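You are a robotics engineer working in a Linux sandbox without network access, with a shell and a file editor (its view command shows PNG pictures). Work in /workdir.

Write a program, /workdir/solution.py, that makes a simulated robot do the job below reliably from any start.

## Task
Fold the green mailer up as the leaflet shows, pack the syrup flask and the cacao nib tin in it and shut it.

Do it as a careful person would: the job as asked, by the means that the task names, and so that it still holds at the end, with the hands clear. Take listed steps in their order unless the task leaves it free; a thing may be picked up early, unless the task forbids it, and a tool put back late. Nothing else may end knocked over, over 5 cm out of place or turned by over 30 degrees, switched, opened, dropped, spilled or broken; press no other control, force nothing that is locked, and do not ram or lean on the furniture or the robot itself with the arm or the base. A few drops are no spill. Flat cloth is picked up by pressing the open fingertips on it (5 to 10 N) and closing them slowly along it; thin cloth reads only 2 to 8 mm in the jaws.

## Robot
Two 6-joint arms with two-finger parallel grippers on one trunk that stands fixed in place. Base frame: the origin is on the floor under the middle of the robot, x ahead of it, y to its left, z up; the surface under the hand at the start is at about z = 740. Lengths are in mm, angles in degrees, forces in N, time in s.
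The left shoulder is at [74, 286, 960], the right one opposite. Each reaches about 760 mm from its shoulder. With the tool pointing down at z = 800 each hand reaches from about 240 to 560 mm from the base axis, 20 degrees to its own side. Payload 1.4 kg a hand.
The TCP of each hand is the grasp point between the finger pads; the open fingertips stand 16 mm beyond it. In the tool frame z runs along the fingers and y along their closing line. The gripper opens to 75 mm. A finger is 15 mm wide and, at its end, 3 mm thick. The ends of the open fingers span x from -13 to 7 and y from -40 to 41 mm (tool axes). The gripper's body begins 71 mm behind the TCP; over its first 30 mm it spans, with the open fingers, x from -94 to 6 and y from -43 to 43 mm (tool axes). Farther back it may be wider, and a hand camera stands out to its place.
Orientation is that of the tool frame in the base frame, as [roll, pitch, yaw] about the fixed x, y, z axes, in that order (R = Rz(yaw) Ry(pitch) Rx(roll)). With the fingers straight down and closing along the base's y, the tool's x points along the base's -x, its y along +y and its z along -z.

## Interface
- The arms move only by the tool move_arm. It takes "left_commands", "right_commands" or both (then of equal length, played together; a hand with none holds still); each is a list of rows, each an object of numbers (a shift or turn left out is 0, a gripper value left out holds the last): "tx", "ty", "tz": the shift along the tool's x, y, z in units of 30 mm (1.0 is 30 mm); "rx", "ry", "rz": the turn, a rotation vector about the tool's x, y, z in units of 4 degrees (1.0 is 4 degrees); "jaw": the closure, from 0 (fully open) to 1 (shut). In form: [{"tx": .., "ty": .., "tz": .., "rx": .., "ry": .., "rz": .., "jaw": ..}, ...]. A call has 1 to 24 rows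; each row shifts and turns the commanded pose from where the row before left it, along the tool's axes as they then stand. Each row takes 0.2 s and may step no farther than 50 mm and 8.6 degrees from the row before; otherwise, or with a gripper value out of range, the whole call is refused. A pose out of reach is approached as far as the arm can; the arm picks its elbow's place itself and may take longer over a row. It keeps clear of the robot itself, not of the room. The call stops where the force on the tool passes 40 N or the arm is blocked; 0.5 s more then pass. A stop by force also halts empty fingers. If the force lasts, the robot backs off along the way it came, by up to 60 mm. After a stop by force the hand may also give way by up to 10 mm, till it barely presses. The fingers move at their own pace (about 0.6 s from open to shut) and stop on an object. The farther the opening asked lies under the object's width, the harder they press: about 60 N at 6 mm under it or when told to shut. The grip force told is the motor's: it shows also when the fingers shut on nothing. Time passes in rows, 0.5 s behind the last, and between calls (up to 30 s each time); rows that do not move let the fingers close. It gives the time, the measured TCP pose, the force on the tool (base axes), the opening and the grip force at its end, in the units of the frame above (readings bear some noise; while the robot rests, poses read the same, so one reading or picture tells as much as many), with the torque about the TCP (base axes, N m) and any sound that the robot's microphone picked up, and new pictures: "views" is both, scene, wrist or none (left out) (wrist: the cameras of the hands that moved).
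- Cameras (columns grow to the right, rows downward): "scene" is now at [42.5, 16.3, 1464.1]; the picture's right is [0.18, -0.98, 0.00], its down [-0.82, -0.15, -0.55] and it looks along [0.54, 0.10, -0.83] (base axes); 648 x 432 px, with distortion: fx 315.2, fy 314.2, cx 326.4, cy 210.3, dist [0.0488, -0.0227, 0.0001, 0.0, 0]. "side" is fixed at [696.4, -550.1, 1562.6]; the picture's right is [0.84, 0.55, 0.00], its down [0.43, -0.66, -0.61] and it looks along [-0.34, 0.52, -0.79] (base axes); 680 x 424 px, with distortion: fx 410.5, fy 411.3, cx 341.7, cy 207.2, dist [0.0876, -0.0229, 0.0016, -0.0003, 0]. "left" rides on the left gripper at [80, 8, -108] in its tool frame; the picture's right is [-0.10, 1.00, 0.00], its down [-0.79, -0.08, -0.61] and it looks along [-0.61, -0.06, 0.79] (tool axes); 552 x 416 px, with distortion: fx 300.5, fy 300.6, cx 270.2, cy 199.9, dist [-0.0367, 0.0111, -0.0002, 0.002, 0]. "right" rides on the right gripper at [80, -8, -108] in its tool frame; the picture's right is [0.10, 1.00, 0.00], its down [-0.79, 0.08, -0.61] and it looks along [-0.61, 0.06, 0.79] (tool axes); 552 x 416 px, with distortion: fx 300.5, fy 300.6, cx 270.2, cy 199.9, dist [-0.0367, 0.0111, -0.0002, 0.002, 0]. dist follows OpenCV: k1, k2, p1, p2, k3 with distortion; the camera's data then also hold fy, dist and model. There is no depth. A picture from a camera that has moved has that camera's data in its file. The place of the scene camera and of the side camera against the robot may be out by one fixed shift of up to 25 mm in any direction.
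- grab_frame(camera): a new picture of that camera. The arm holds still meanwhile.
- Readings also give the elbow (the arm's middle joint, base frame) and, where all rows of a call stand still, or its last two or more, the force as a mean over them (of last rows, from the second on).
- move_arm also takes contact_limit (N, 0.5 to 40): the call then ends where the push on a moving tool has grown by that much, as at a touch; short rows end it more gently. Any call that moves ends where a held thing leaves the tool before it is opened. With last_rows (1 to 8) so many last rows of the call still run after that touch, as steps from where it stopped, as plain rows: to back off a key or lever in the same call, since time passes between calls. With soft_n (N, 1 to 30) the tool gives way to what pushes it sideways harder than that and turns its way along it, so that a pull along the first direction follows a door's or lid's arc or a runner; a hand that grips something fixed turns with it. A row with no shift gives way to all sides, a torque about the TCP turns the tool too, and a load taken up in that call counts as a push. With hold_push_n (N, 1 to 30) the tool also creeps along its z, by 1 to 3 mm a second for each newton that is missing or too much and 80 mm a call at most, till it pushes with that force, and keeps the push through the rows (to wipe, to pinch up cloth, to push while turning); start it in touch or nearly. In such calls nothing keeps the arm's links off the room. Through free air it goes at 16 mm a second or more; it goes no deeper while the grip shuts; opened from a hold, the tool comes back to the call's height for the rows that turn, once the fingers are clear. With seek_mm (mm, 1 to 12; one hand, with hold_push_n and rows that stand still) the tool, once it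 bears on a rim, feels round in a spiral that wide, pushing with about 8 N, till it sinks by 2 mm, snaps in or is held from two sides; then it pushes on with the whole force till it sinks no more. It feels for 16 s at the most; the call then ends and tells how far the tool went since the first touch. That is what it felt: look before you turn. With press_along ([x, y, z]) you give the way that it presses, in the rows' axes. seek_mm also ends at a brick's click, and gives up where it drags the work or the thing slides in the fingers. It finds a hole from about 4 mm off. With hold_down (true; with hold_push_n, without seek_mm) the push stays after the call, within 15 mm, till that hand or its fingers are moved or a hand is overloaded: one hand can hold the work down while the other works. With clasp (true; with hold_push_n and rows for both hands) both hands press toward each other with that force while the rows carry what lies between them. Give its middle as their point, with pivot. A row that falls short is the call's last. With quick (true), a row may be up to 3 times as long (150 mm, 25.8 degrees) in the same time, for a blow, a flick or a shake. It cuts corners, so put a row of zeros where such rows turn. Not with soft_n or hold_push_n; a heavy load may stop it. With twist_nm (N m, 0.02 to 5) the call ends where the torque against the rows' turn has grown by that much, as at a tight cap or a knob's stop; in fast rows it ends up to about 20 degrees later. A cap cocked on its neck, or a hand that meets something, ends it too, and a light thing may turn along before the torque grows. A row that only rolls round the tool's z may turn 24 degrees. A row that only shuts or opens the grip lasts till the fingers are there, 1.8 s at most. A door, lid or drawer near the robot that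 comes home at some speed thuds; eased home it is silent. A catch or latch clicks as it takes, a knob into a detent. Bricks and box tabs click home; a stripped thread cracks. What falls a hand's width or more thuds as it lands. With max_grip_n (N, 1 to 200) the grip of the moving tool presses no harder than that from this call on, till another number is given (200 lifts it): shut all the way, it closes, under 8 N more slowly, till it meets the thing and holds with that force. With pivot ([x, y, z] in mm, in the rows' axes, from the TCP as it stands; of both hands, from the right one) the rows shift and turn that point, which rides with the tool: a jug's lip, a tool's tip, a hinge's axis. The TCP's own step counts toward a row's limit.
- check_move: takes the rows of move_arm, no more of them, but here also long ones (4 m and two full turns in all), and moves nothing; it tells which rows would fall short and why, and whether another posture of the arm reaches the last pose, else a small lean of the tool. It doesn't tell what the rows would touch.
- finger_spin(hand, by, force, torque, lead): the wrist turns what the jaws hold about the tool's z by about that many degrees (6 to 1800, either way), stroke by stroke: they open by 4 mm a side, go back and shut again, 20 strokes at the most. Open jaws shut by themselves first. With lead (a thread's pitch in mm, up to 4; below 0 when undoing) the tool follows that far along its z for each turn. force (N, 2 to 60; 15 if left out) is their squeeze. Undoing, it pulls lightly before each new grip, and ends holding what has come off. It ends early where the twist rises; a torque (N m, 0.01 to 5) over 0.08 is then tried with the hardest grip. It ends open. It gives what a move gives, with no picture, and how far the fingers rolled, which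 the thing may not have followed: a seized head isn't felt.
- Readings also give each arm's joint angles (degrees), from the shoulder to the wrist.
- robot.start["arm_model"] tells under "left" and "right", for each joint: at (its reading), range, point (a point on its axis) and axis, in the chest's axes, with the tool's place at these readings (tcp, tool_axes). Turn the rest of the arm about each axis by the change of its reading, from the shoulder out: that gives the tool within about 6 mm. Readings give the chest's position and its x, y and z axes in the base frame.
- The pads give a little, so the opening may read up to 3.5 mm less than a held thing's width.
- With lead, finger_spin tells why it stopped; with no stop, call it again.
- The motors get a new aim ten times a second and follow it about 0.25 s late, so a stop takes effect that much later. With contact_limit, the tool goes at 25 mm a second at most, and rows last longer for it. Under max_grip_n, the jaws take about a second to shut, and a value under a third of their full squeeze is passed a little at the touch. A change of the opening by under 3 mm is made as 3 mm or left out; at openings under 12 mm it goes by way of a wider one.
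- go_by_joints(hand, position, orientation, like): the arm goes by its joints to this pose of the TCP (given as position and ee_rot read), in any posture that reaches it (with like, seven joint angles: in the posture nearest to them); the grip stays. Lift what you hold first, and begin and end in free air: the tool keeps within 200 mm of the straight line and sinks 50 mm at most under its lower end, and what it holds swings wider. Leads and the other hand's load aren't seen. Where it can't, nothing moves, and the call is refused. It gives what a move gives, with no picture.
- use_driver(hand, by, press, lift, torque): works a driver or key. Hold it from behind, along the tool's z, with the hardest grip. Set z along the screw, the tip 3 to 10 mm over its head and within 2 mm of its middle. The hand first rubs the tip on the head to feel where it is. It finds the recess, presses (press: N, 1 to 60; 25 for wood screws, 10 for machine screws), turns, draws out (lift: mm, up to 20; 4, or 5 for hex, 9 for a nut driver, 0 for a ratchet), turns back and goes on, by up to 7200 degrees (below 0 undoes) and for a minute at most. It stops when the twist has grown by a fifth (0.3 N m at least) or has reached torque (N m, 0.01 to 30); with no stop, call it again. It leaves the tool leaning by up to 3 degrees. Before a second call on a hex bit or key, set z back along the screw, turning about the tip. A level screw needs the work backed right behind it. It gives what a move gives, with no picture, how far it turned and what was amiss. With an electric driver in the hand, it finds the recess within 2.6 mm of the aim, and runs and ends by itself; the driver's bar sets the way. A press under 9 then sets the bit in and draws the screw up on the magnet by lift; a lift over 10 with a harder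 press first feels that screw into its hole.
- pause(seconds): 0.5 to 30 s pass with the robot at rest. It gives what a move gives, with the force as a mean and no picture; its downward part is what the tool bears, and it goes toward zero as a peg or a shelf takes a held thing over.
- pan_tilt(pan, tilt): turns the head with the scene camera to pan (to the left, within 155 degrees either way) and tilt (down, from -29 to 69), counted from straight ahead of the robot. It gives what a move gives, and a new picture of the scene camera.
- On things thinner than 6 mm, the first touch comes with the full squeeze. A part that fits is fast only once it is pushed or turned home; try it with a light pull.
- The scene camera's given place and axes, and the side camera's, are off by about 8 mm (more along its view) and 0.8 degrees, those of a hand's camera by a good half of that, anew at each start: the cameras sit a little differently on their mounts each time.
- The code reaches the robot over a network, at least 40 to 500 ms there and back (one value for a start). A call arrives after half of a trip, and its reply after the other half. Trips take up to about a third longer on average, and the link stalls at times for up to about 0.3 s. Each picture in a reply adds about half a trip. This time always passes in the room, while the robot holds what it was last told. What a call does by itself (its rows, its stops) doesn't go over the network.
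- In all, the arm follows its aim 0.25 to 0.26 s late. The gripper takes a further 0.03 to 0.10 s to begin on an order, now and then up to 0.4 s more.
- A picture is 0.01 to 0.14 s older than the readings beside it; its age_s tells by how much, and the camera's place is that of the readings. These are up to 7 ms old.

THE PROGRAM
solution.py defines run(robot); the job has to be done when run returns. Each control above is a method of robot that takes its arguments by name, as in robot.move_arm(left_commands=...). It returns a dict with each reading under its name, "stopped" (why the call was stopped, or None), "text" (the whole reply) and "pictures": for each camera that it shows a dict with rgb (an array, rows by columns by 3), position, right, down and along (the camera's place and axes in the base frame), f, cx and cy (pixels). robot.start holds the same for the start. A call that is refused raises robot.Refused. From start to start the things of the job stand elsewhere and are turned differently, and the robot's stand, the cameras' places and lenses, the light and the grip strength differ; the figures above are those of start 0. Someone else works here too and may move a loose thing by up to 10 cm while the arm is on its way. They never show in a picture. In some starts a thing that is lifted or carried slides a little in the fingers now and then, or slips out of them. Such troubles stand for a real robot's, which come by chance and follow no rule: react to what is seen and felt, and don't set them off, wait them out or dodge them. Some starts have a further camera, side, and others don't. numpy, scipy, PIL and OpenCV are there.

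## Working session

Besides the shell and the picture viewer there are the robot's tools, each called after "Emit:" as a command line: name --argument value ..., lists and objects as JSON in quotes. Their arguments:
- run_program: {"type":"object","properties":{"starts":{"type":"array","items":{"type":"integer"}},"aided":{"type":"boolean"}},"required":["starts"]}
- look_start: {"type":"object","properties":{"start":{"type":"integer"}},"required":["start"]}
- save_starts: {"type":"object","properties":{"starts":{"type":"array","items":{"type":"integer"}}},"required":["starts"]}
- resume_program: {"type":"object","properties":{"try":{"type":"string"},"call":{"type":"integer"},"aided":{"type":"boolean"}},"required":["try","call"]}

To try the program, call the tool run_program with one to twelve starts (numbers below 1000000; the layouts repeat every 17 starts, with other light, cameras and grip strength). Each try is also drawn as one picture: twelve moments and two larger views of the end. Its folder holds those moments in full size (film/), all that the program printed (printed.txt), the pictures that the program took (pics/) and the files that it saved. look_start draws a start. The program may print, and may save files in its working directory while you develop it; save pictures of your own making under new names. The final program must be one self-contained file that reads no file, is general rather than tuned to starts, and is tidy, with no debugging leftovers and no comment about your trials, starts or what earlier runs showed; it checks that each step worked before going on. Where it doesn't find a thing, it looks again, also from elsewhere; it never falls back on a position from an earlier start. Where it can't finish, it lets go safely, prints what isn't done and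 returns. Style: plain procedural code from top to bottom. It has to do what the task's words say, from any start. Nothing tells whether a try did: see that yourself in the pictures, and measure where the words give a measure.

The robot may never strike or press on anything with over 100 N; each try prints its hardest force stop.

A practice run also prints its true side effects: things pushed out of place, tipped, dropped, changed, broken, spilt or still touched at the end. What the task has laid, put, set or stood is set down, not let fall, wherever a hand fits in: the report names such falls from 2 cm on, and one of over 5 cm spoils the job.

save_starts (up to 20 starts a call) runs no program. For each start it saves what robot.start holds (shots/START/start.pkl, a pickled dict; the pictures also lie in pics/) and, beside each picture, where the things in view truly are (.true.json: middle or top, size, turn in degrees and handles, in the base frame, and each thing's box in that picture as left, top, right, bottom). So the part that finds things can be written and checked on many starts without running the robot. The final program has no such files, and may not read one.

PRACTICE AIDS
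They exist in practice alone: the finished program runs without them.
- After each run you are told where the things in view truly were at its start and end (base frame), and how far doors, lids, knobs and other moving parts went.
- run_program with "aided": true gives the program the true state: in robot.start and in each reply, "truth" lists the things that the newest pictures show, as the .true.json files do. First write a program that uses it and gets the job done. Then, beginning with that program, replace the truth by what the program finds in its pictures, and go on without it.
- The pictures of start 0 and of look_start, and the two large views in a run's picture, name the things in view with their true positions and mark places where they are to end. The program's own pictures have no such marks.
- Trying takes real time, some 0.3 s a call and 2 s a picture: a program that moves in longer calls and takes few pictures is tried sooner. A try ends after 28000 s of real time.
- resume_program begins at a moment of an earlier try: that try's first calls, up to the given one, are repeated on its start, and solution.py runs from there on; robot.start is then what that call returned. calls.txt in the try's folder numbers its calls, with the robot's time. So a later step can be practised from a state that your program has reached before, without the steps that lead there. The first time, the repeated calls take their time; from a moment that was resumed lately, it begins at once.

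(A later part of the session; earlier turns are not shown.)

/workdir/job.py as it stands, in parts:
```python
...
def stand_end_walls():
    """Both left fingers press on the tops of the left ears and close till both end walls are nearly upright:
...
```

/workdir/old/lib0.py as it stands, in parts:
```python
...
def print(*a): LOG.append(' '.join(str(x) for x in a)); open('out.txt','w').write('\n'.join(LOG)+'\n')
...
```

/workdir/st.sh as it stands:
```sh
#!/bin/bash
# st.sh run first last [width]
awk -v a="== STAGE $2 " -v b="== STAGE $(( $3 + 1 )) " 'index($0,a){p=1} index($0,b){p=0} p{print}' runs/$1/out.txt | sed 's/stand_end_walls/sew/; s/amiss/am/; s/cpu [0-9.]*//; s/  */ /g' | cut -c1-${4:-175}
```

```bash
cd /workdir && for s in 105 109 110 111 113 106; do echo "--- $s"; ./st.sh 048_start$s 8 8 150 | grep -E "sew|close_right|draw_wall" | head -24; done
```

```text
--- 105
== STAGE 8 close_right_wall call 119 t 299.9 real 1074
120 SURVEY close_right_wall:551 (372 5 -89) true (373 5 741 -89 0) am 0.00 back 42/45 front 55/54 Lfe 85/84 Lbe 82/79 Rwal 59/60 Rtop -0/-1 Rlin 0/-1 
123 t313 close_right_wall:559 l(-121 3 127) lag(1 -3 -2) F(0 1 0) o30 | 
124 t315 draw_wall:430 l(-74 62 100) lag(0 2 0) F(1 -3 1) o24 | 
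125 t316 draw_wall:431 l(-75 67 71) lag(1 -3 -1) F(0 -1 5) o24 | back=42
126 t318 draw_wall:432 l(-75 14 61) lag(1 12 5) F(-1 0 6) o24 | back=87 Rwal=56 Rbe=85
127 t320 draw_wall:434 l(-74 12 93) lag(-1 2 1) F(0 0 -1) o24 | back=65 Rbe=80
128 t322 draw_wall:430 l(-74 -48 100) lag(0 -1 0) F(-1 3 -1) o24 | 
129 t323 draw_wall:431 l(-74 -41 72) lag(0 -8 -2) F(0 0 6) o24 | Lfe=86 front=59
130 t325 draw_wall:432 l(-74 -18 65) lag(0 -8 1) F(0 1 5) o24 | front=78
131 t327 draw_wall:434 l(-74 -20 97) lag(0 1 2) F(0 0 -2) o24 | Lfe=84 front=70
133 t332 close_right_wall:564 r(217 -17 162) lag(-2 3 3) F(1 2 0) o30 | 
134 SURVEY close_right_wall:565 (371 4 -89) true (374 6 741 -89 0) am 0.00 back 64/65 front 71/70 | 
135 t335 sew:446 l(-72 2 99) lag(0 -2 -1) F(-1 -1 0) o75 | 
136 t336 sew:447 l(-72 2 83) lag(0 -2 -1) F(1 0 0) o75 | 
137 t337 sew:447 l(-72 -1 81) lag(0 -1 1) F(0 1 0) o75 | 
138 t339 sew:448 l(-73 1 69) lag(1 -3 -1) F(-1 -2 10) o74 | 
139 t340 sew:453 l(-74 3 64) lag(2 -9 1) F(-1 2 13) o46 | box=(373 5 741 -89 0) back=74 front=82
140 SURVEY sew:454 (371 4 -89) true (373 5 741 -89 0) am 0.00 back 74/74 front 83/82 | 
141 t344 sew:453 l(-75 4 59) lag(3 -21 2) F(-1 3 16) o28 | box=(374 5 742 -89 0) back=80 front=89
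142 SURVEY sew:454 (372 4 -89) true (374 5 742 -89 0) am 0.01 back 80/80 front 89/89 | 
143 t347 sew:453 l(-76 4 58) lag(4 -28 2) F(1 4 15) o25 | box=(373 5 742 -89 0) front=91
144 SURVEY sew:454 (372 3 -89) true (373 5 742 -89 0) am 0.01 back 81/81 front 91/91 | 
145 t350 sew:453 l(-77 4 57) lag(5 -28 2) F(-2 4 15) o25 | box=(373 5 741 -89 0) Lbe=77 Lfe=82
--- 109
== STAGE 8 close_right_wall call 126 t 284.1 real 1018
127 SURVEY close_right_wall:551 (371 6 -89) true (375 7 741 -89 0) am 0.00 back 43/44 front 54/53 Lfe 87/87 Lbe 83/80 Rwal 57/59 Rtop -3/-1 Rlin 5/-1 
130 t296 close_right_wall:559 l(-120 1 126) lag(0 -1 -1) F(-2 2 0) o30 | 
131 t298 draw_wall:430 l(-74 60 99) lag(0 4 1) F(0 -3 0) o24 | 
132 t300 draw_wall:431 l(-75 65 72) lag(1 -1 -2) F(-1 -2 6) o24 | back=42
133 t302 draw_wall:432 l(-75 15 63) lag(1 11 3) F(0 1 4) o24 | Rwal=56 Rbe=84 Lbe=82 back=85
134 t304 draw_wall:434 l(-74 10 94) lag(-1 6 3) F(-1 1 -1) o24 | Rbe=81 Lbe=80 back=64
135 t305 draw_wall:430 l(-73 -51 99) lag(-1 0 1) F(0 2 -1) o24 | 
136 t307 draw_wall:431 l(-72 -45 74) lag(-2 -5 -4) F(0 1 5) o24 | Lfe=89 front=58
137 t308 draw_wall:432 l(-73 -21 66) lag(-1 -5 0) F(0 1 4) o24 | Lfe=91 front=78
138 t310 draw_wall:434 l(-72 -25 98) lag(-1 4 3) F(0 2 -2) o24 | Lfe=87 front=70
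140 t315 close_right_wall:564 r(216 -16 164) lag(-1 2 1) F(0 2 0) o30 | 
141 SURVEY close_right_wall:565 (370 4 -89) true (375 7 741 -89 0) am 0.00 back 63/64 front 71/70 | 
142 t317 sew:446 l(-72 -3 97) lag(0 3 1) F(0 -1 0) o75 | 
143 t318 sew:447 l(-72 -1 82) lag(0 1 0) F(0 1 1) o75 | 
144 t320 sew:448 l(-71 0 72) lag(-1 0 -4) F(-1 0 8) o75 | 
145 t322 sew:453 l(-71 3 68) lag(-1 -7 -4) F(-2 1 15) o45 | box=(375 6 741 -89 0) back=74 front=82
146 SURVEY sew:454 (370 5 -89) true (375 6 741 -89 0) am 0.00 back 74/74 front 82/82 | 
147 t325 sew:453 l(-71 3 64) lag(-1 -17 -3) F(-1 3 17) o28 | back=80 front=91
148 SURVEY sew:454 (371 5 -89) true (375 6 741 -89 0) am 0.00 back 80/80 front 90/91 | 
149 t328 sew:453 l(-72 4 64) lag(0 -26 -4) F(1 5 15) o25 | box=(375 7 742 -89 0) Lbe=77 back=78 Lfe=85
150 SURVEY sew:454 (370 5 -89) true (375 7 742 -89 0) am 0.00 back 79/78 front 91/92 | 
151 t330 sew:453 l(-72 3 63) lag(0 -25 -4) F(-1 4 16) o21 | back=64
152 SURVEY sew:454 (370 5 -89) true (375 7 742 -89 0) am 0.00 back 64/64 front 91/92 | 
--- 110
== STAGE 8 close_right_wall call 129 t 292.5 real 1058
130 SURVEY close_right_wall:551 (374 5 -90) true (376 3 741 -90 0) am 0.00 back 43/44 front 54/53 Lfe 87/86 Lbe 81/79 Rwal 58/59 Rtop 0/-1 Rlin 0/-1 |
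133 t304 close_right_wall:559 l(-121 3 127) lag(1 -3 -2) F(0 0 1) o30 | 
134 t306 draw_wall:430 l(-74 60 102) lag(0 3 -2) F(0 0 1) o24 | 
135 t308 draw_wall:431 l(-75 65 71) lag(1 -1 -1) F(-1 0 5) o24 | 
136 t310 draw_wall:432 l(-74 15 61) lag(0 11 5) F(0 -1 4) o24 | Lbe=82 back=86 Rbe=84 Rwal=55
137 t311 draw_wall:434 l(-71 12 95) lag(-3 3 0) F(1 2 -2) o24 | Lbe=80 back=64 Rbe=79
138 t312 draw_wall:430 l(-72 -49 100) lag(-2 -1 0) F(0 1 -1) o24 | 
139 t314 draw_wall:431 l(-74 -46 73) lag(0 -4 -3) F(0 0 5) o24 | front=56
140 t316 draw_wall:432 l(-76 -23 66) lag(2 -3 0) F(1 -1 4) o24 | front=75
141 t317 draw_wall:434 l(-76 -28 98) lag(0 5 2) F(0 -1 -1) o24 | front=70
143 t322 close_right_wall:564 r(216 -20 164) lag(-1 6 1) F(-1 1 0) o30 | 
144 SURVEY close_right_wall:565 (373 4 -90) true (376 3 741 -90 0) am 0.01 back 63/64 front 71/70 | 
145 t324 sew:446 l(-73 -3 98) lag(1 3 0) F(0 -1 0) o75 | 
146 t325 sew:447 l(-72 0 83) lag(0 0 -1) F(0 -2 0) o75 | 
147 t327 sew:448 l(-76 1 68) lag(4 -1 0) F(-1 -2 11) o75 | 
148 t329 sew:453 l(-74 2 62) lag(2 -6 3) F(-1 2 14) o46 | back=75 front=82
149 SURVEY sew:454 (372 4 -90) true (376 3 741 -90 0) am 0.01 back 74/75 front 82/82 | 
150 t332 sew:453 l(-76 3 58) lag(4 -17 3) F(0 3 14) o29 | box=(375 3 742 -90 0) back=80 front=90
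151 SURVEY sew:454 (373 3 -90) true (375 3 742 -90 0) am 0.01 back 79/80 front 90/90 | 
152 t336 sew:453 l(-76 2 57) lag(4 -24 3) F(-2 4 13) o26 | box=(374 2 741 -90 0) Lbe=78
153 SURVEY sew:454 (371 4 -90) true (374 2 741 -90 0) am 0.01 back 80/81 front 92/91 | 
154 t338 sew:453 l(-76 4 57) lag(4 -26 3) F(-1 4 15) o26 | box=(374 2 742 -90 0) front=92
155 SURVEY sew:454 (371 3 -90) true (374 2 742 -90 0) am 0.01 back 80/81 front 92/92 | 
--- 111
== STAGE 8 close_right_wall call 121 t 306.2 real 1097
122 SURVEY close_right_wall:551 (371 6 -89) true (373 5 741 -89 0) am 0.00 back 43/46 front 56/54 Lfe 86/85 Lbe 83/81 Rwal 59/60 Rtop 5/-1 Rlin -6/-1 
125 t319 close_right_wall:559 l(-122 3 125) lag(2 -3 0) F(-1 -1 1) o30 | 
126 t321 draw_wall:430 l(-76 62 100) lag(2 2 0) F(-1 -1 1) o24 | 
127 t323 draw_wall:431 l(-76 65 73) lag(2 -1 -3) F(-1 2 4) o24 | 
128 t325 draw_wall:432 l(-74 17 64) lag(0 9 2) F(-2 -1 7) o24 | Lbe=83 back=85
129 t327 draw_wall:434 l(-75 15 95) lag(1 2 3) F(0 -1 -1) o24 | back=66
130 t328 draw_wall:430 l(-74 -46 99) lag(0 -2 1) F(-1 2 -1) o24 | 
131 t330 draw_wall:431 l(-74 -43 75) lag(0 -5 -5) F(0 0 6) o24 | front=57
132 t332 draw_wall:432 l(-74 -19 67) lag(0 -7 -1) F(0 1 5) o24 | Lfe=87 front=77
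133 t334 draw_wall:434 l(-74 -22 99) lag(0 3 2) F(0 0 -1) o24 | Lfe=85 front=71
135 t339 close_right_wall:564 r(215 -16 160) lag(0 2 5) F(-1 0 -1) o30 | 
136 SURVEY close_right_wall:565 (371 6 -89) true (373 5 741 -89 0) am 0.00 back 65/65 front 72/71 | 
137 t342 sew:446 l(-73 0 98) lag(1 0 0) F(0 0 0) o75 | 
138 t343 sew:447 l(-72 1 83) lag(0 -1 -1) F(0 -1 1) o75 | 
139 t345 sew:448 l(-74 3 71) lag(2 -3 -3) F(0 1 10) o75 | 
140 t347 sew:453 l(-73 2 67) lag(1 -6 -2) F(-1 2 13) o46 | Lfe=83 Lbe=81 back=77 front=83
141 SURVEY sew:454 (371 6 -89) true (373 5 741 -89 0) am 0.00 back 77/77 front 82/83 | 
142 t350 sew:453 l(-73 4 64) lag(1 -14 -3) F(-1 3 15) o34 | back=81 front=89
143 SURVEY sew:454 (372 5 -89) true (373 5 741 -89 0) am 0.00 back 81/81 front 88/89 | 
144 t354 sew:453 l(-74 5 62) lag(2 -24 -2) F(-1 5 14) o26 | box=(373 5 742 -89 0) Lfe=81 Lbe=79 back=83 front=92
145 SURVEY sew:454 (371 5 -89) true (373 5 742 -89 0) am 0.00 back 84/83 front 92/92 | 
146 t357 sew:453 l(-75 1 62) lag(3 -23 -2) F(0 3 14) o29 | box=(370 5 742 -89 0)
147 SURVEY sew:454 (368 6 -89) true (370 5 742 -89 0) am 0.00 back 82/82 front 91/92 | 
--- 113
== STAGE 8 close_right_wall call 139 t 330.9 real 1170
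140 SURVEY close_right_wall:551 (369 4 -90) true (355 9 741 -90 0) am 0.00 back 44/45 front 55/54 Lfe 84/81 Lbe 82/79 Rwal 59/60 Rtop -7/-1 Rlin 8/-1 
143 t343 close_right_wall:559 l(-119 4 126) lag(-1 -4 -1) F(-1 0 1) o30 | 
144 t345 draw_wall:430 l(-72 62 102) lag(-2 1 -2) F(-1 1 0) o24 | 
145 t347 draw_wall:431 l(-74 67 73) lag(0 -4 -3) F(-1 0 6) o24 | back=42
146 t349 draw_wall:432 l(-74 15 60) lag(0 11 6) F(0 -1 6) o24 | back=87 Rbe=86
147 t351 draw_wall:434 l(-72 15 94) lag(-2 0 1) F(0 0 0) o24 | back=65 Rbe=84
148 t352 draw_wall:430 l(-73 -47 99) lag(-1 -2 1) F(-1 2 0) o24 | 
149 t354 draw_wall:431 l(-73 -42 73) lag(-1 -7 -3) F(-1 1 6) o24 | Lfe=84 front=59
150 t355 draw_wall:432 l(-73 -16 66) lag(-1 -10 0) F(0 1 4) o24 | front=79
151 t357 draw_wall:434 l(-72 -17 99) lag(-1 1 1) F(-1 0 -1) o24 | front=70
153 t362 close_right_wall:564 r(217 -15 165) lag(-2 1 0) F(-2 -4 0) o30 | 
154 SURVEY close_right_wall:565 (369 4 -90) true (355 9 741 -90 0) am 0.00 back 64/65 front 72/70 | 
155 t364 sew:446 l(-71 2 98) lag(-1 -2 0) F(1 -1 0) o75 | 
156 t365 sew:447 l(-71 2 84) lag(-1 -2 -2) F(0 0 1) o75 | 
157 t366 sew:447 l(-71 0 83) lag(-1 -2 -1) F(0 0 0) o75 | 
158 t368 sew:448 l(-73 1 72) lag(1 -3 -4) F(-2 -1 12) o74 | 
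159 t370 sew:453 l(-72 2 68) lag(0 -8 -3) F(-1 1 15) o45 | front=83 back=72
160 SURVEY sew:454 (369 4 -90) true (355 9 741 -90 0) am 0.00 back 72/72 front 83/83 | 
161 t374 sew:453 l(-73 4 64) lag(1 -23 -3) F(-3 3 18) o28 | box=(354 9 741 -90 0) front=92 back=77
162 SURVEY sew:454 (368 4 -90) true (354 9 741 -90 0) am 0.00 back 77/77 front 92/92 | 
163 t377 sew:453 l(-74 4 64) lag(2 -28 -4) F(-2 5 17) o24 | back=65
164 SURVEY sew:454 (368 4 -90) true (354 9 741 -90 0) am 0.00 back 64/65 front 92/92 | 
175 SURVEY close_right_wall:551 (363 3 -90) true (348 8 741 -90 0) am 0.00 back 61/60 front 70/70 Lfe 84/84 Lbe 80/78 Rwal 55/58 Rtop -5/-1 Rlin 10/-1
--- 106
== STAGE 8 close_right_wall call 178 t 411.0 real 1490
179 SURVEY close_right_wall:551 (367 8 -90) true (376 1 741 -91 0) am 0.00 back 44/45 front 55/54 Lfe 84/84 Lbe 81/80 Rwal 59/61 Rtop 3/-1 Rlin -3/-1 
182 t424 close_right_wall:559 l(-122 3 126) lag(2 -3 -1) F(-1 0 0) o30 | 
183 t426 draw_wall:430 l(-76 61 102) lag(2 1 -2) F(-1 -3 2) o24 | 
184 t428 draw_wall:431 l(-75 65 73) lag(1 -2 -3) F(0 0 4) o24 | back=43
185 t430 draw_wall:432 l(-75 17 65) lag(1 9 1) F(-1 0 6) o24 | back=84 lid=-3
186 t432 draw_wall:434 l(-75 15 97) lag(0 2 2) F(0 1 -1) o24 | back=65 lid=-1
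187 t433 draw_wall:430 l(-74 -48 100) lag(0 -1 0) F(0 1 -1) o24 | 
188 t435 draw_wall:431 l(-74 -47 74) lag(0 -2 -4) F(-1 0 8) o24 | front=56
189 t437 draw_wall:432 l(-75 -21 68) lag(1 -5 -2) F(1 1 3) o24 | Lfe=86 front=78
190 t439 draw_wall:434 l(-75 -23 100) lag(0 2 1) F(-1 0 0) o24 | Lfe=84 front=71
192 t444 close_right_wall:564 r(214 -13 166) lag(1 -1 -1) F(-1 2 0) o30 | 
193 SURVEY close_right_wall:565 (367 8 -90) true (376 1 741 -91 0) am 0.00 back 65/65 front 71/71 | 
194 t447 sew:446 l(-73 1 99) lag(1 -1 -1) F(0 -1 0) o74 | 
195 t448 sew:447 l(-72 1 84) lag(0 -1 -2) F(-1 -1 2) o74 | 
196 t450 sew:448 l(-74 2 72) lag(2 -2 -4) F(-1 0 10) o74 | 
197 t452 sew:453 l(-72 3 68) lag(0 -7 -3) F(1 2 13) o46 | box=(376 1 742 -91 0) Lbe=78 back=76 front=82
198 SURVEY sew:454 (367 8 -90) true (376 1 742 -91 0) am 0.00 back 76/76 front 82/82 | 
199 t456 sew:453 l(-73 4 65) lag(1 -16 -4) F(0 2 14) o34 | Lfe=81 back=80 front=89
200 SURVEY sew:454 (367 8 -90) true (376 1 742 -91 0) am 0.00 back 80/80 front 89/89 | 
201 t459 sew:453 l(-74 2 63) lag(2 -24 -3) F(0 4 14) o26 | box=(372 1 742 -91 0) Lfe=79 Lbe=74 front=92
202 SURVEY sew:454 (363 8 -90) true (372 1 742 -91 0) am 0.00 back 80/80 front 93/92 | 
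203 t462 sew:453 l(-74 5 63) lag(2 -27 -3) F(0 4 12) o26 | 
204 SURVEY sew:454 (363 8 -90) true (372 1 742 -91 0) am 0.00 back 79/79 front 92/92 | 
```

```bash
cd /workdir && cat > /tmp/an.py <<'E'
import re,sys,glob
for f in sorted(glob.glob('runs/048_start*/out.txt')):
    L=open(f).read().split('\n'); tr={}
    out=None
    for i,l in enumerate(L):
        for k,v in re.findall(r'\b(back|front|Lbe|Lfe)=(-?\d+)',l.split('|')[-1]): tr[k]=int(v)
        m=re.search(r'stand_end_walls:(\d+) l\((-?\d+) (-?\d+) (-?\d+)\).* o(\d+)',l)
        if m and m[1]=='446':
            if out: print(out)
            out='%s b%d f%d Lbe%d Lfe%d :'%(f[14:17],tr['back'],tr['front'],tr['Lbe'],tr['Lfe']); n=0
        elif m and m[1]=='447': pre=m[3]
        elif m and m[1]=='448': out+=' pre y%s touch y%s z%s |'%(pre,m[3],m[4])
        elif m and m[1]=='453': last='g%s y%s z%s'%(m[5],m[3],m[4])
        m=re.search(r'SURVEY stand_end_walls.*back \d+/(\d+) front \d+/(\d+)',l)
        if m and n<3: out+=' %s b%s f%s;'%(last,m[1],m[2]); n+=1
    print(out)
E
python3 /tmp/an.py
```

```text
102 b64 f69 Lbe72 Lfe83 : pre y-4 touch y3 z70 | g46 y5 z66 b64 f81;
102 b64 f69 Lbe60 Lfe75 : pre y1 touch y1 z67 | g46 y8 z64 b64 f83;
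105 b65 f70 Lbe79 Lfe84 : pre y-1 touch y1 z69 | g46 y3 z64 b74 f82; g28 y4 z59 b80 f89; g25 y4 z58 b81 f91;
105 b65 f70 Lbe77 Lfe85 : pre y1 touch y1 z69 | g45 y3 z64 b77 f79; g28 y4 z59 b84 f84; g24 y3 z57 b86 f86;
106 b65 f71 Lbe80 Lfe84 : pre y1 touch y2 z72 | g46 y3 z68 b76 f82; g34 y4 z65 b80 f89; g26 y2 z63 b80 f92;
106 b65 f71 Lbe71 Lfe75 : pre y1 touch y2 z71 | g45 y2 z67 b78 f82; g33 y4 z63 b83 f88; g29 y5 z61 b84 f91;
109 b64 f70 Lbe80 Lfe87 : pre y-1 touch y0 z72 | g45 y3 z68 b74 f82; g28 y3 z64 b80 f91; g25 y4 z64 b78 f92;
109 b64 f70 Lbe79 Lfe87 : pre y-1 touch y1 z71 | g46 y2 z68 b76 f80; g28 y4 z64 b84 f87; g24 y2 z61 b86 f89;
110 b64 f70 Lbe80 Lfe86 : pre y0 touch y1 z68 | g46 y2 z62 b75 f82; g29 y3 z58 b80 f90; g26 y2 z57 b81 f91;
110 b65 f70 Lbe80 Lfe86 : pre y0 touch y1 z68 | g46 y1 z62 b78 f78; g28 y2 z57 b85 f85; g24 y2 z55 b86 f86;
111 b66 f71 Lbe83 Lfe85 : pre y1 touch y3 z71 | g46 y2 z67 b77 f83; g34 y4 z64 b81 f89; g26 y5 z62 b83 f92;
111 b67 f71 Lbe77 Lfe81 : pre y0 touch y3 z71 | g45 y3 z67 b78 f76; g26 y3 z61 b88 f82; g22 y1 z59 b91 f83;
111 b66 f71 Lbe79 Lfe81 : pre y-2 touch y2 z71 | g45 y4 z67 b78 f77; g27 y4 z62 b87 f83; g23 y2 z60 b89 f84;
111 b66 f71 Lbe82 Lfe83 : pre y-1 touch y5 z71 | g45 y4 z67 b78 f76; g26 y3 z61 b88 f82; g22 y2 z60 b91 f82;
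113 b65 f70 Lbe79 Lfe84 : pre y0 touch y1 z72 | g45 y2 z68 b72 f83; g28 y4 z64 b77 f92; g24 y4 z64 b65 f92;
113 b65 f70 Lbe79 Lfe84 : pre y-1 touch y0 z71 | g46 y2 z68 b74 f83; g30 y3 z64 b78 f91; g24 y3 z63 b65 f92;
113 b65 f70 Lbe81 Lfe84 : pre y0 touch y-1 z72 | g46 y1 z68 b74 f83; g28 y2 z63 b80 f92; g25 y3 z63 b79 f92;
113 b65 f70 Lbe82 Lfe86 : pre y0 touch y-2 z72 | g46 y0 z69 b72 f82; g27 y1 z63 b65 f92;
114 b64 f70 Lbe82 Lfe84 : pre y0 touch y-2 z71 | g45 y6 z66 b64 f87;
114 b64 f70 Lbe83 Lfe84 : pre y-1 touch y1 z71 | g46 y2 z67 b75 f79; g26 y2 z61 b83 f88; g22 y2 z60 b84 f90;
114 b64 f70 Lbe83 Lfe85 : pre y0 touch y2 z71 | g45 y2 z67 b78 f77; g27 y4 z62 b86 f84; g23 y2 z60 b88 f85;
114 b64 f70 Lbe83 Lfe85 : pre y0 touch y2 z71 | g45 y1 z67 b78 f78; g28 y3 z62 b85 f85; g24 y3 z61 b87 f86;
```

```bash
cd /workdir && ls runs/048_start105 | head -30; sed -n 136,141p runs/048_start105/calls.txt | cut -c1-600; ls runs/048_start105/pics | wc -l; ls runs/048_start105/pics | sed -n 30,60p | tr '\n' ' '
```

```text
calls.txt
film
film.png
out.txt
pics
printed.txt
rec.pkl
s0.state
s1.state
s10.state
s11.state
s12.state
s13.state
s14.state
s2.state
s3.state
s4.state
s5.state
s6.state
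s7.state
s8.state
s9.state
solution.py
136 335.6 s move_arm
137 336.6 s move_arm
138 338.6 s move_arm
139 340.4 s move_arm
140 340.7 s grab_frame
141 344.0 s move_arm
152
019_right.png 021_right.json 021_right.png 022_right.json 022_right.png 023_right.json 023_right.png 025_right.json 025_right.png 026_right.json 026_right.png 027_right.json 027_right.png 030_scene.json 030_scene.png 033_scene.json 033_scene.png 034_scene.json 034_scene.png 043_scene.json 043_scene.png 045_scene.json 045_scene.png 056_scene.json 056_scene.png 096_scene.json 096_scene.png 097_scene.json 097_scene.png 098_scene.json 098_scene.png 
```

```bash
cd /workdir && ./st.sh 048_start106 3 3 230 | head -48
```

```text
== STAGE 3 raise_end_walls call 33 t 83.8 real 225
34 t87 park:21 l(-300 -107 195) lag(-2 2 0) F(0 -1 0) o0 r(340 119 195) lag(-1 3 0) F(1 -2 -1) o0 | 
35 SURVEY straighten:171 (288 20 -110) true (297 15 741 -111 0) am 0.00 | 
36 t92 drag:135 l(-151 -2 103) lag(1 2 0) F(0 -1 0) o0 r(151 0 105) lag(-1 0 -2) F(1 1 0) o0 | 
37 t94 drag:136 l(-150 1 19) lag(0 -1 -2) F(0 0 1) o0 r(149 0 20) lag(1 0 -2) F(0 0 2) o0 | 
38 t95 drag:137 l(-150 3 7) lag(0 -3 -4) F(1 1 9) o0 r(146 1 9) lag(4 -1 -7) F(0 1 13) o0 | box=(297 15 742 -111 0)
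39 t98 drag:139 l(-121 -23 8) lag(-3 -13 -6) F(-2 3 7) o0 r(156 75 7) lag(-8 14 -4) F(2 -5 8) o0 | box=(309 -3 742 -95 0)
40 t99 drag:141 l(-119 -26 9) lag(-8 -22 -6) F(0 4 8) o0 r(153 86 6) lag(-12 17 -3) F(1 -7 10) o0 | box=(312 -3 742 -93 0)
41 t100 drag:141 l(-119 -31 9) lag(-14 -27 -7) F(0 3 8) o0 r(148 93 6) lag(-12 13 -3) F(2 -3 8) o0 | box=(313 -2 741 -91 0)
42 t102 drag:142 l(-120 -33 116) lag(1 2 3) F(0 1 -1) o0 r(151 90 113) lag(-3 3 3) F(1 0 -2) o0 | box=(314 -2 742 -90 0)
43 t106 park:21 l(-300 -106 195) lag(-2 0 0) F(2 -2 -2) o0 r(338 122 194) lag(1 1 1) F(-1 0 0) o0 | 
44 SURVEY straighten:171 (305 3 -89) true (314 -2 742 -90 0) am 0.00 | 
45 t111 lift_blank:240 l(0 2 43) lag(0 -2 -3) F(0 0 1) o66 | 
46 t113 lift_blank:241 l(5 2 12) lag(-5 -2 -7) F(1 0 17) o66 | box=(314 -2 741 -90 0)
47 t116 scoop:218 r(244 -3 23) lag(0 -2 -3) F(0 1 1) o40 | 
48 t118 scoop:219 r(244 -5 3) lag(-1 0 -5) F(0 0 7) o40 | 
49 t121 scoop:221 r(235 -8 18) lag(0 3 1) F(3 0 -1) o40 | Rlin=2 Rtop=3 Rwal=4
50 t123 scoop:223 r(246 -6 3) lag(-2 1 1) F(0 0 3) o40 | Rtop=1 Rwal=0
51 t126 scoop:225 r(219 -8 4) lag(2 3 1) F(-1 0 0) o40 | Rwal=5
52 t127 scoop:228 r(214 -9 4) lag(1 4 1) F(1 1 -2) o40 | Rtop=3
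53 t128 lift_blank:244 r(207 8 23) lag(-6 2 8) F(0 0 0) o40 | Rlin=5 Rtop=5 Rwal=10 !! SHORT right hand out of reach, approached as far as the arm can: row 4 (row 4: the arm would meet the robot's body; short by 8.0 mm and 5.0 deg
54 t130 lift_blank:245 r(203 10 31) lag(-2 0 0) F(1 -2 0) o2 | Rtop=7 Rwal=16 !! SHORT right hand out of reach, approached as far as the arm can: row 1 (row 1: the arm would meet the robot's body; short by 4.0 mm and 5.0 degrees)
 WITHDRAW a place is out of reach
56 
57 t132 withdraw:814 r(198 8 38) lag(-1 1 2) F(-1 -1 -1) o22 | Rwal=12
58 t134 withdraw:815 r(221 3 57) lag(23 -6 26) F(0 0 -1) o22 | Rwal=15 !! SHORT right hand out of reach, approached as far as the arm can: row 3 (row 3: the arm would meet the robot's body; short by 16.0 mm and 0.0 degrees)
59 t136 withdraw:814 l(-2 -2 10) lag(7 4 1) F(-1 -1 0) o75 | box=(315 -2 742 -91 0)
60 t137 withdraw:815 l(-22 0 78) lag(1 2 2) F(2 2 0) o75 | box=(316 2 749 -91 3) Rtop=4 Lwal=2 Rwal=8
61 t139 withdraw:816 l(-23 1 161) lag(2 1 4) F(2 1 0) o75 | 
62 t143 withdraw:818 l(-335 -10 195) lag(-2 -1 0) F(0 -1 0) o75 | 
63 t144 withdraw:814 r(222 5 57) lag(0 -2 0) F(1 0 1) o42 | box=(316 2 745 -91 2) Rlin=3
64 t145 withdraw:815 r(229 1 62) lag(39 -9 38) F(0 0 -1) o42 | box=(315 3 742 -91 0) Rlin=1 Rtop=1 Lwal=0 Rwal=2 !! SHORT right hand out of reach, approached as far as the arm can: row 1 (row 1: the arm would meet the robot's body
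65 t147 withdraw:814 r(230 2 62) lag(0 -2 0) F(0 0 0) o62 | 
66 t148 withdraw:815 r(275 -8 106) lag(1 -3 1) F(-1 0 0) o62 | 
67 t150 withdraw:816 r(275 -8 163) lag(1 -3 2) F(0 0 -1) o62 | 
68 t153 withdraw:818 r(343 -11 194) lag(0 -7 1) F(0 0 0) o62 | 
69 t154 RESEAT right (4 0 -2) (0 1 1) (1 1 0) (0 0 0) None
70 SURVEY straighten:171 (306 8 -90) true (315 3 742 -91 0) am 0.00 | 
71 t159 lift_blank:240 l(-1 0 42) lag(1 0 -2) F(-1 0 0) o66 | 
72 t161 lift_blank:241 l(6 3 12) lag(-6 -3 -7) F(0 1 18) o66 | box=(315 3 741 -91 0)
73 t163 scoop:218 r(244 -4 20) lag(0 -1 0) F(1 -1 1) o40 | 
74 t165 scoop:219 r(244 -5 3) lag(-1 0 -5) F(1 0 7) o40 | 
75 t168 scoop:221 r(234 -9 18) lag(1 4 1) F(3 -1 -2) o40 | Rwal=6
76 t170 scoop:223 r(247 -6 3) lag(-3 1 1) F(1 1 2) o40 | Rwal=3
77 t173 scoop:225 r(218 -8 4) lag(3 3 1) F(0 0 0) o40 | Rwal=6
78 t174 scoop:228 r(212 -10 5) lag(3 5 0) F(2 2 -2) o40 | 
79 t176 lift_blank:244 r(206 9 22) lag(-5 1 9) F(0 0 -1) o40 | Rlin=4 Rtop=4 Rwal=11 !! SHORT right hand out of reach, approached as far as the arm can: row 4 (row 4: the arm would meet the robot's body; short by 8.0 mm and 5.0 de
80 t178 lift_blank:245 r(201 10 32) lag(0 0 -1) F(1 -1 0) o2 | Rtop=6 Rwal=18 !! SHORT right hand out of reach, approached as far as the arm can: row 1 (row 1: the arm would meet the robot's body; short by 4.0 mm and 5.0 degrees)
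```

```bash
cd /workdir && ./st.sh 048_start106 3 3 200 | sed -n 49,200p | grep -E "SURVEY|lift_blank:24[45]|lift_blank:25|WITHDRAW|drag:139"; for f in runs/04[6-8]*/out.txt; do awk -v f=$f '/SURVEY straighten/{s=$4" "$5" "$6" true "$8" "$9} /lift_blank:[0-9]* r\(/{ if(!d){print f, s, ($0~/SHORT/)?"SHORT":"", substr($0,index($0,"r("),40); d=1} }' $f; done; grep -o "the arm would meet.*" runs/048_start106/out.txt | head -3
```

```text
 WITHDRAW a place is out of reach
95 SURVEY straighten:171 (309 11 -90) true (317 6 742 -91 0) am 0.00 | 
99 t209 drag:139 l(-138 -3 8) lag(0 -10 -5) F(-1 4 8) o0 r(160 10 7) lag(1 3 -4) F(-2 -6 7) o0 | box=(317 0 742 -89 0)
103 SURVEY straighten:171 (308 3 -87) true (316 -2 742 -88 0) am 0.00 | 
112 t238 lift_blank:244 r(201 10 30) lag(0 0 2) F(-1 0 1) o40 | Rlin=4 Rtop=5 Rwal=14
113 t240 lift_blank:245 r(198 10 32) lag(3 0 -1) F(-4 1 0) o2 | Rlin=7
114 t244 lift_blank:251 l(-89 -57 332) lag(0 1 1) F(-1 2 -1) o75 | box=(317 -3 742 -88 0) Rtop=7 Rwal=12
115 t247 lift_blank:252 r(172 11 220) lag(0 0 3) F(0 0 -2) o2 | box=(354 24 948 -97 47) Rlin=-2 Rtop=-2 back=3 Rwal=4
116 t249 lift_blank:255 l(-70 20 250) lag(-1 0 -4) F(1 -1 0) o75 | box=(354 25 948 -97 47)
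117 t251 lift_blank:256 l(-71 25 251) lag(2 1 1) F(-1 -1 0) o2 | box=(364 24 955 -102 47) back=1 Rwal=7
132 SURVEY raise_end_walls:323 (368 7 -90) true (376 0 741 -91 0) am 0.00 front 68/70 back 56/54 | 
runs/046_start1/out.txt (365 10 -86) true (371 15  r(203 7 27) lag(-2 3 4) F(0 1 0) o40 | R
runs/046_start13/out.txt (373 14 -81) true (382 13  r(202 10 26) lag(-2 0 5) F(-1 1 0) o40 |
runs/046_start3/out.txt (366 16 -81) true (368 16  r(203 9 26) lag(-2 1 6) F(0 2 -3) o40 | 
runs/046_start5/out.txt (347 4 -89) true (350 5  r(202 9 29) lag(-1 1 2) F(1 1 1) o40 | R
runs/047_start1/out.txt (362 4 -86) true (368 8  r(203 10 27) lag(-2 0 4) F(1 0 1) o40 | 
runs/047_start10/out.txt (361 0 -87) true (347 -5  r(203 8 27) lag(-2 2 4) F(-1 0 0) o40 | 
runs/047_start13/out.txt (367 7 -83) true (376 6  r(202 10 26) lag(-1 0 5) F(1 1 -2) o40 |
runs/047_start2/out.txt (303 2 -86) true (301 -2  r(202 9 28) lag(-1 1 3) F(0 0 -1) o40 | 
runs/047_start5/out.txt (345 2 -87) true (350 3  r(201 9 28) lag(0 1 3) F(0 0 0) o40 | Rw
runs/047_start6/out.txt (329 -25 -83) true (328 -25  r(203 10 28) lag(-2 0 3) F(1 3 -2) o40 |
runs/048_start102/out.txt (325 -18 -83) true (323 -23  r(201 9 28) lag(0 1 3) F(1 0 -1) o40 | R
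runs/048_start105/out.txt (369 17 -82) true (371 17  r(204 11 26) lag(-3 -1 6) F(1 1 1) o40 |
runs/048_start106/out.txt (305 3 -89) true (314 -2 SHORT r(207 8 23) lag(-6 2 8) F(0 0 0) o40 | R
runs/048_start109/out.txt (304 -6 -84) true (309 -6  r(202 9 27) lag(-2 1 4) F(-1 1 -2) o40 |
runs/048_start110/out.txt (364 1 -82) true (366 -2  r(202 10 26) lag(-1 0 5) F(1 1 -2) o40 |
runs/048_start111/out.txt (362 7 -85) true (364 6  r(202 10 26) lag(-1 0 6) F(0 1 0) o40 | 
runs/048_start113/out.txt (362 0 -86) true (348 5  r(201 8 28) lag(-1 2 4) F(0 1 0) o40 | R
runs/048_start114/out.txt (360 0 -83) true (358 -2  r(201 10 26) lag(0 0 5) F(1 1 -2) o40 | 
the arm would meet the robot's body; short by 8.0 mm and 5.0 degrees)
the arm would meet the robot's body; short by 4.0 mm and 5.0 degrees)
the arm would meet the robot's body; short by 16.0 mm and 0.0 degrees)
```

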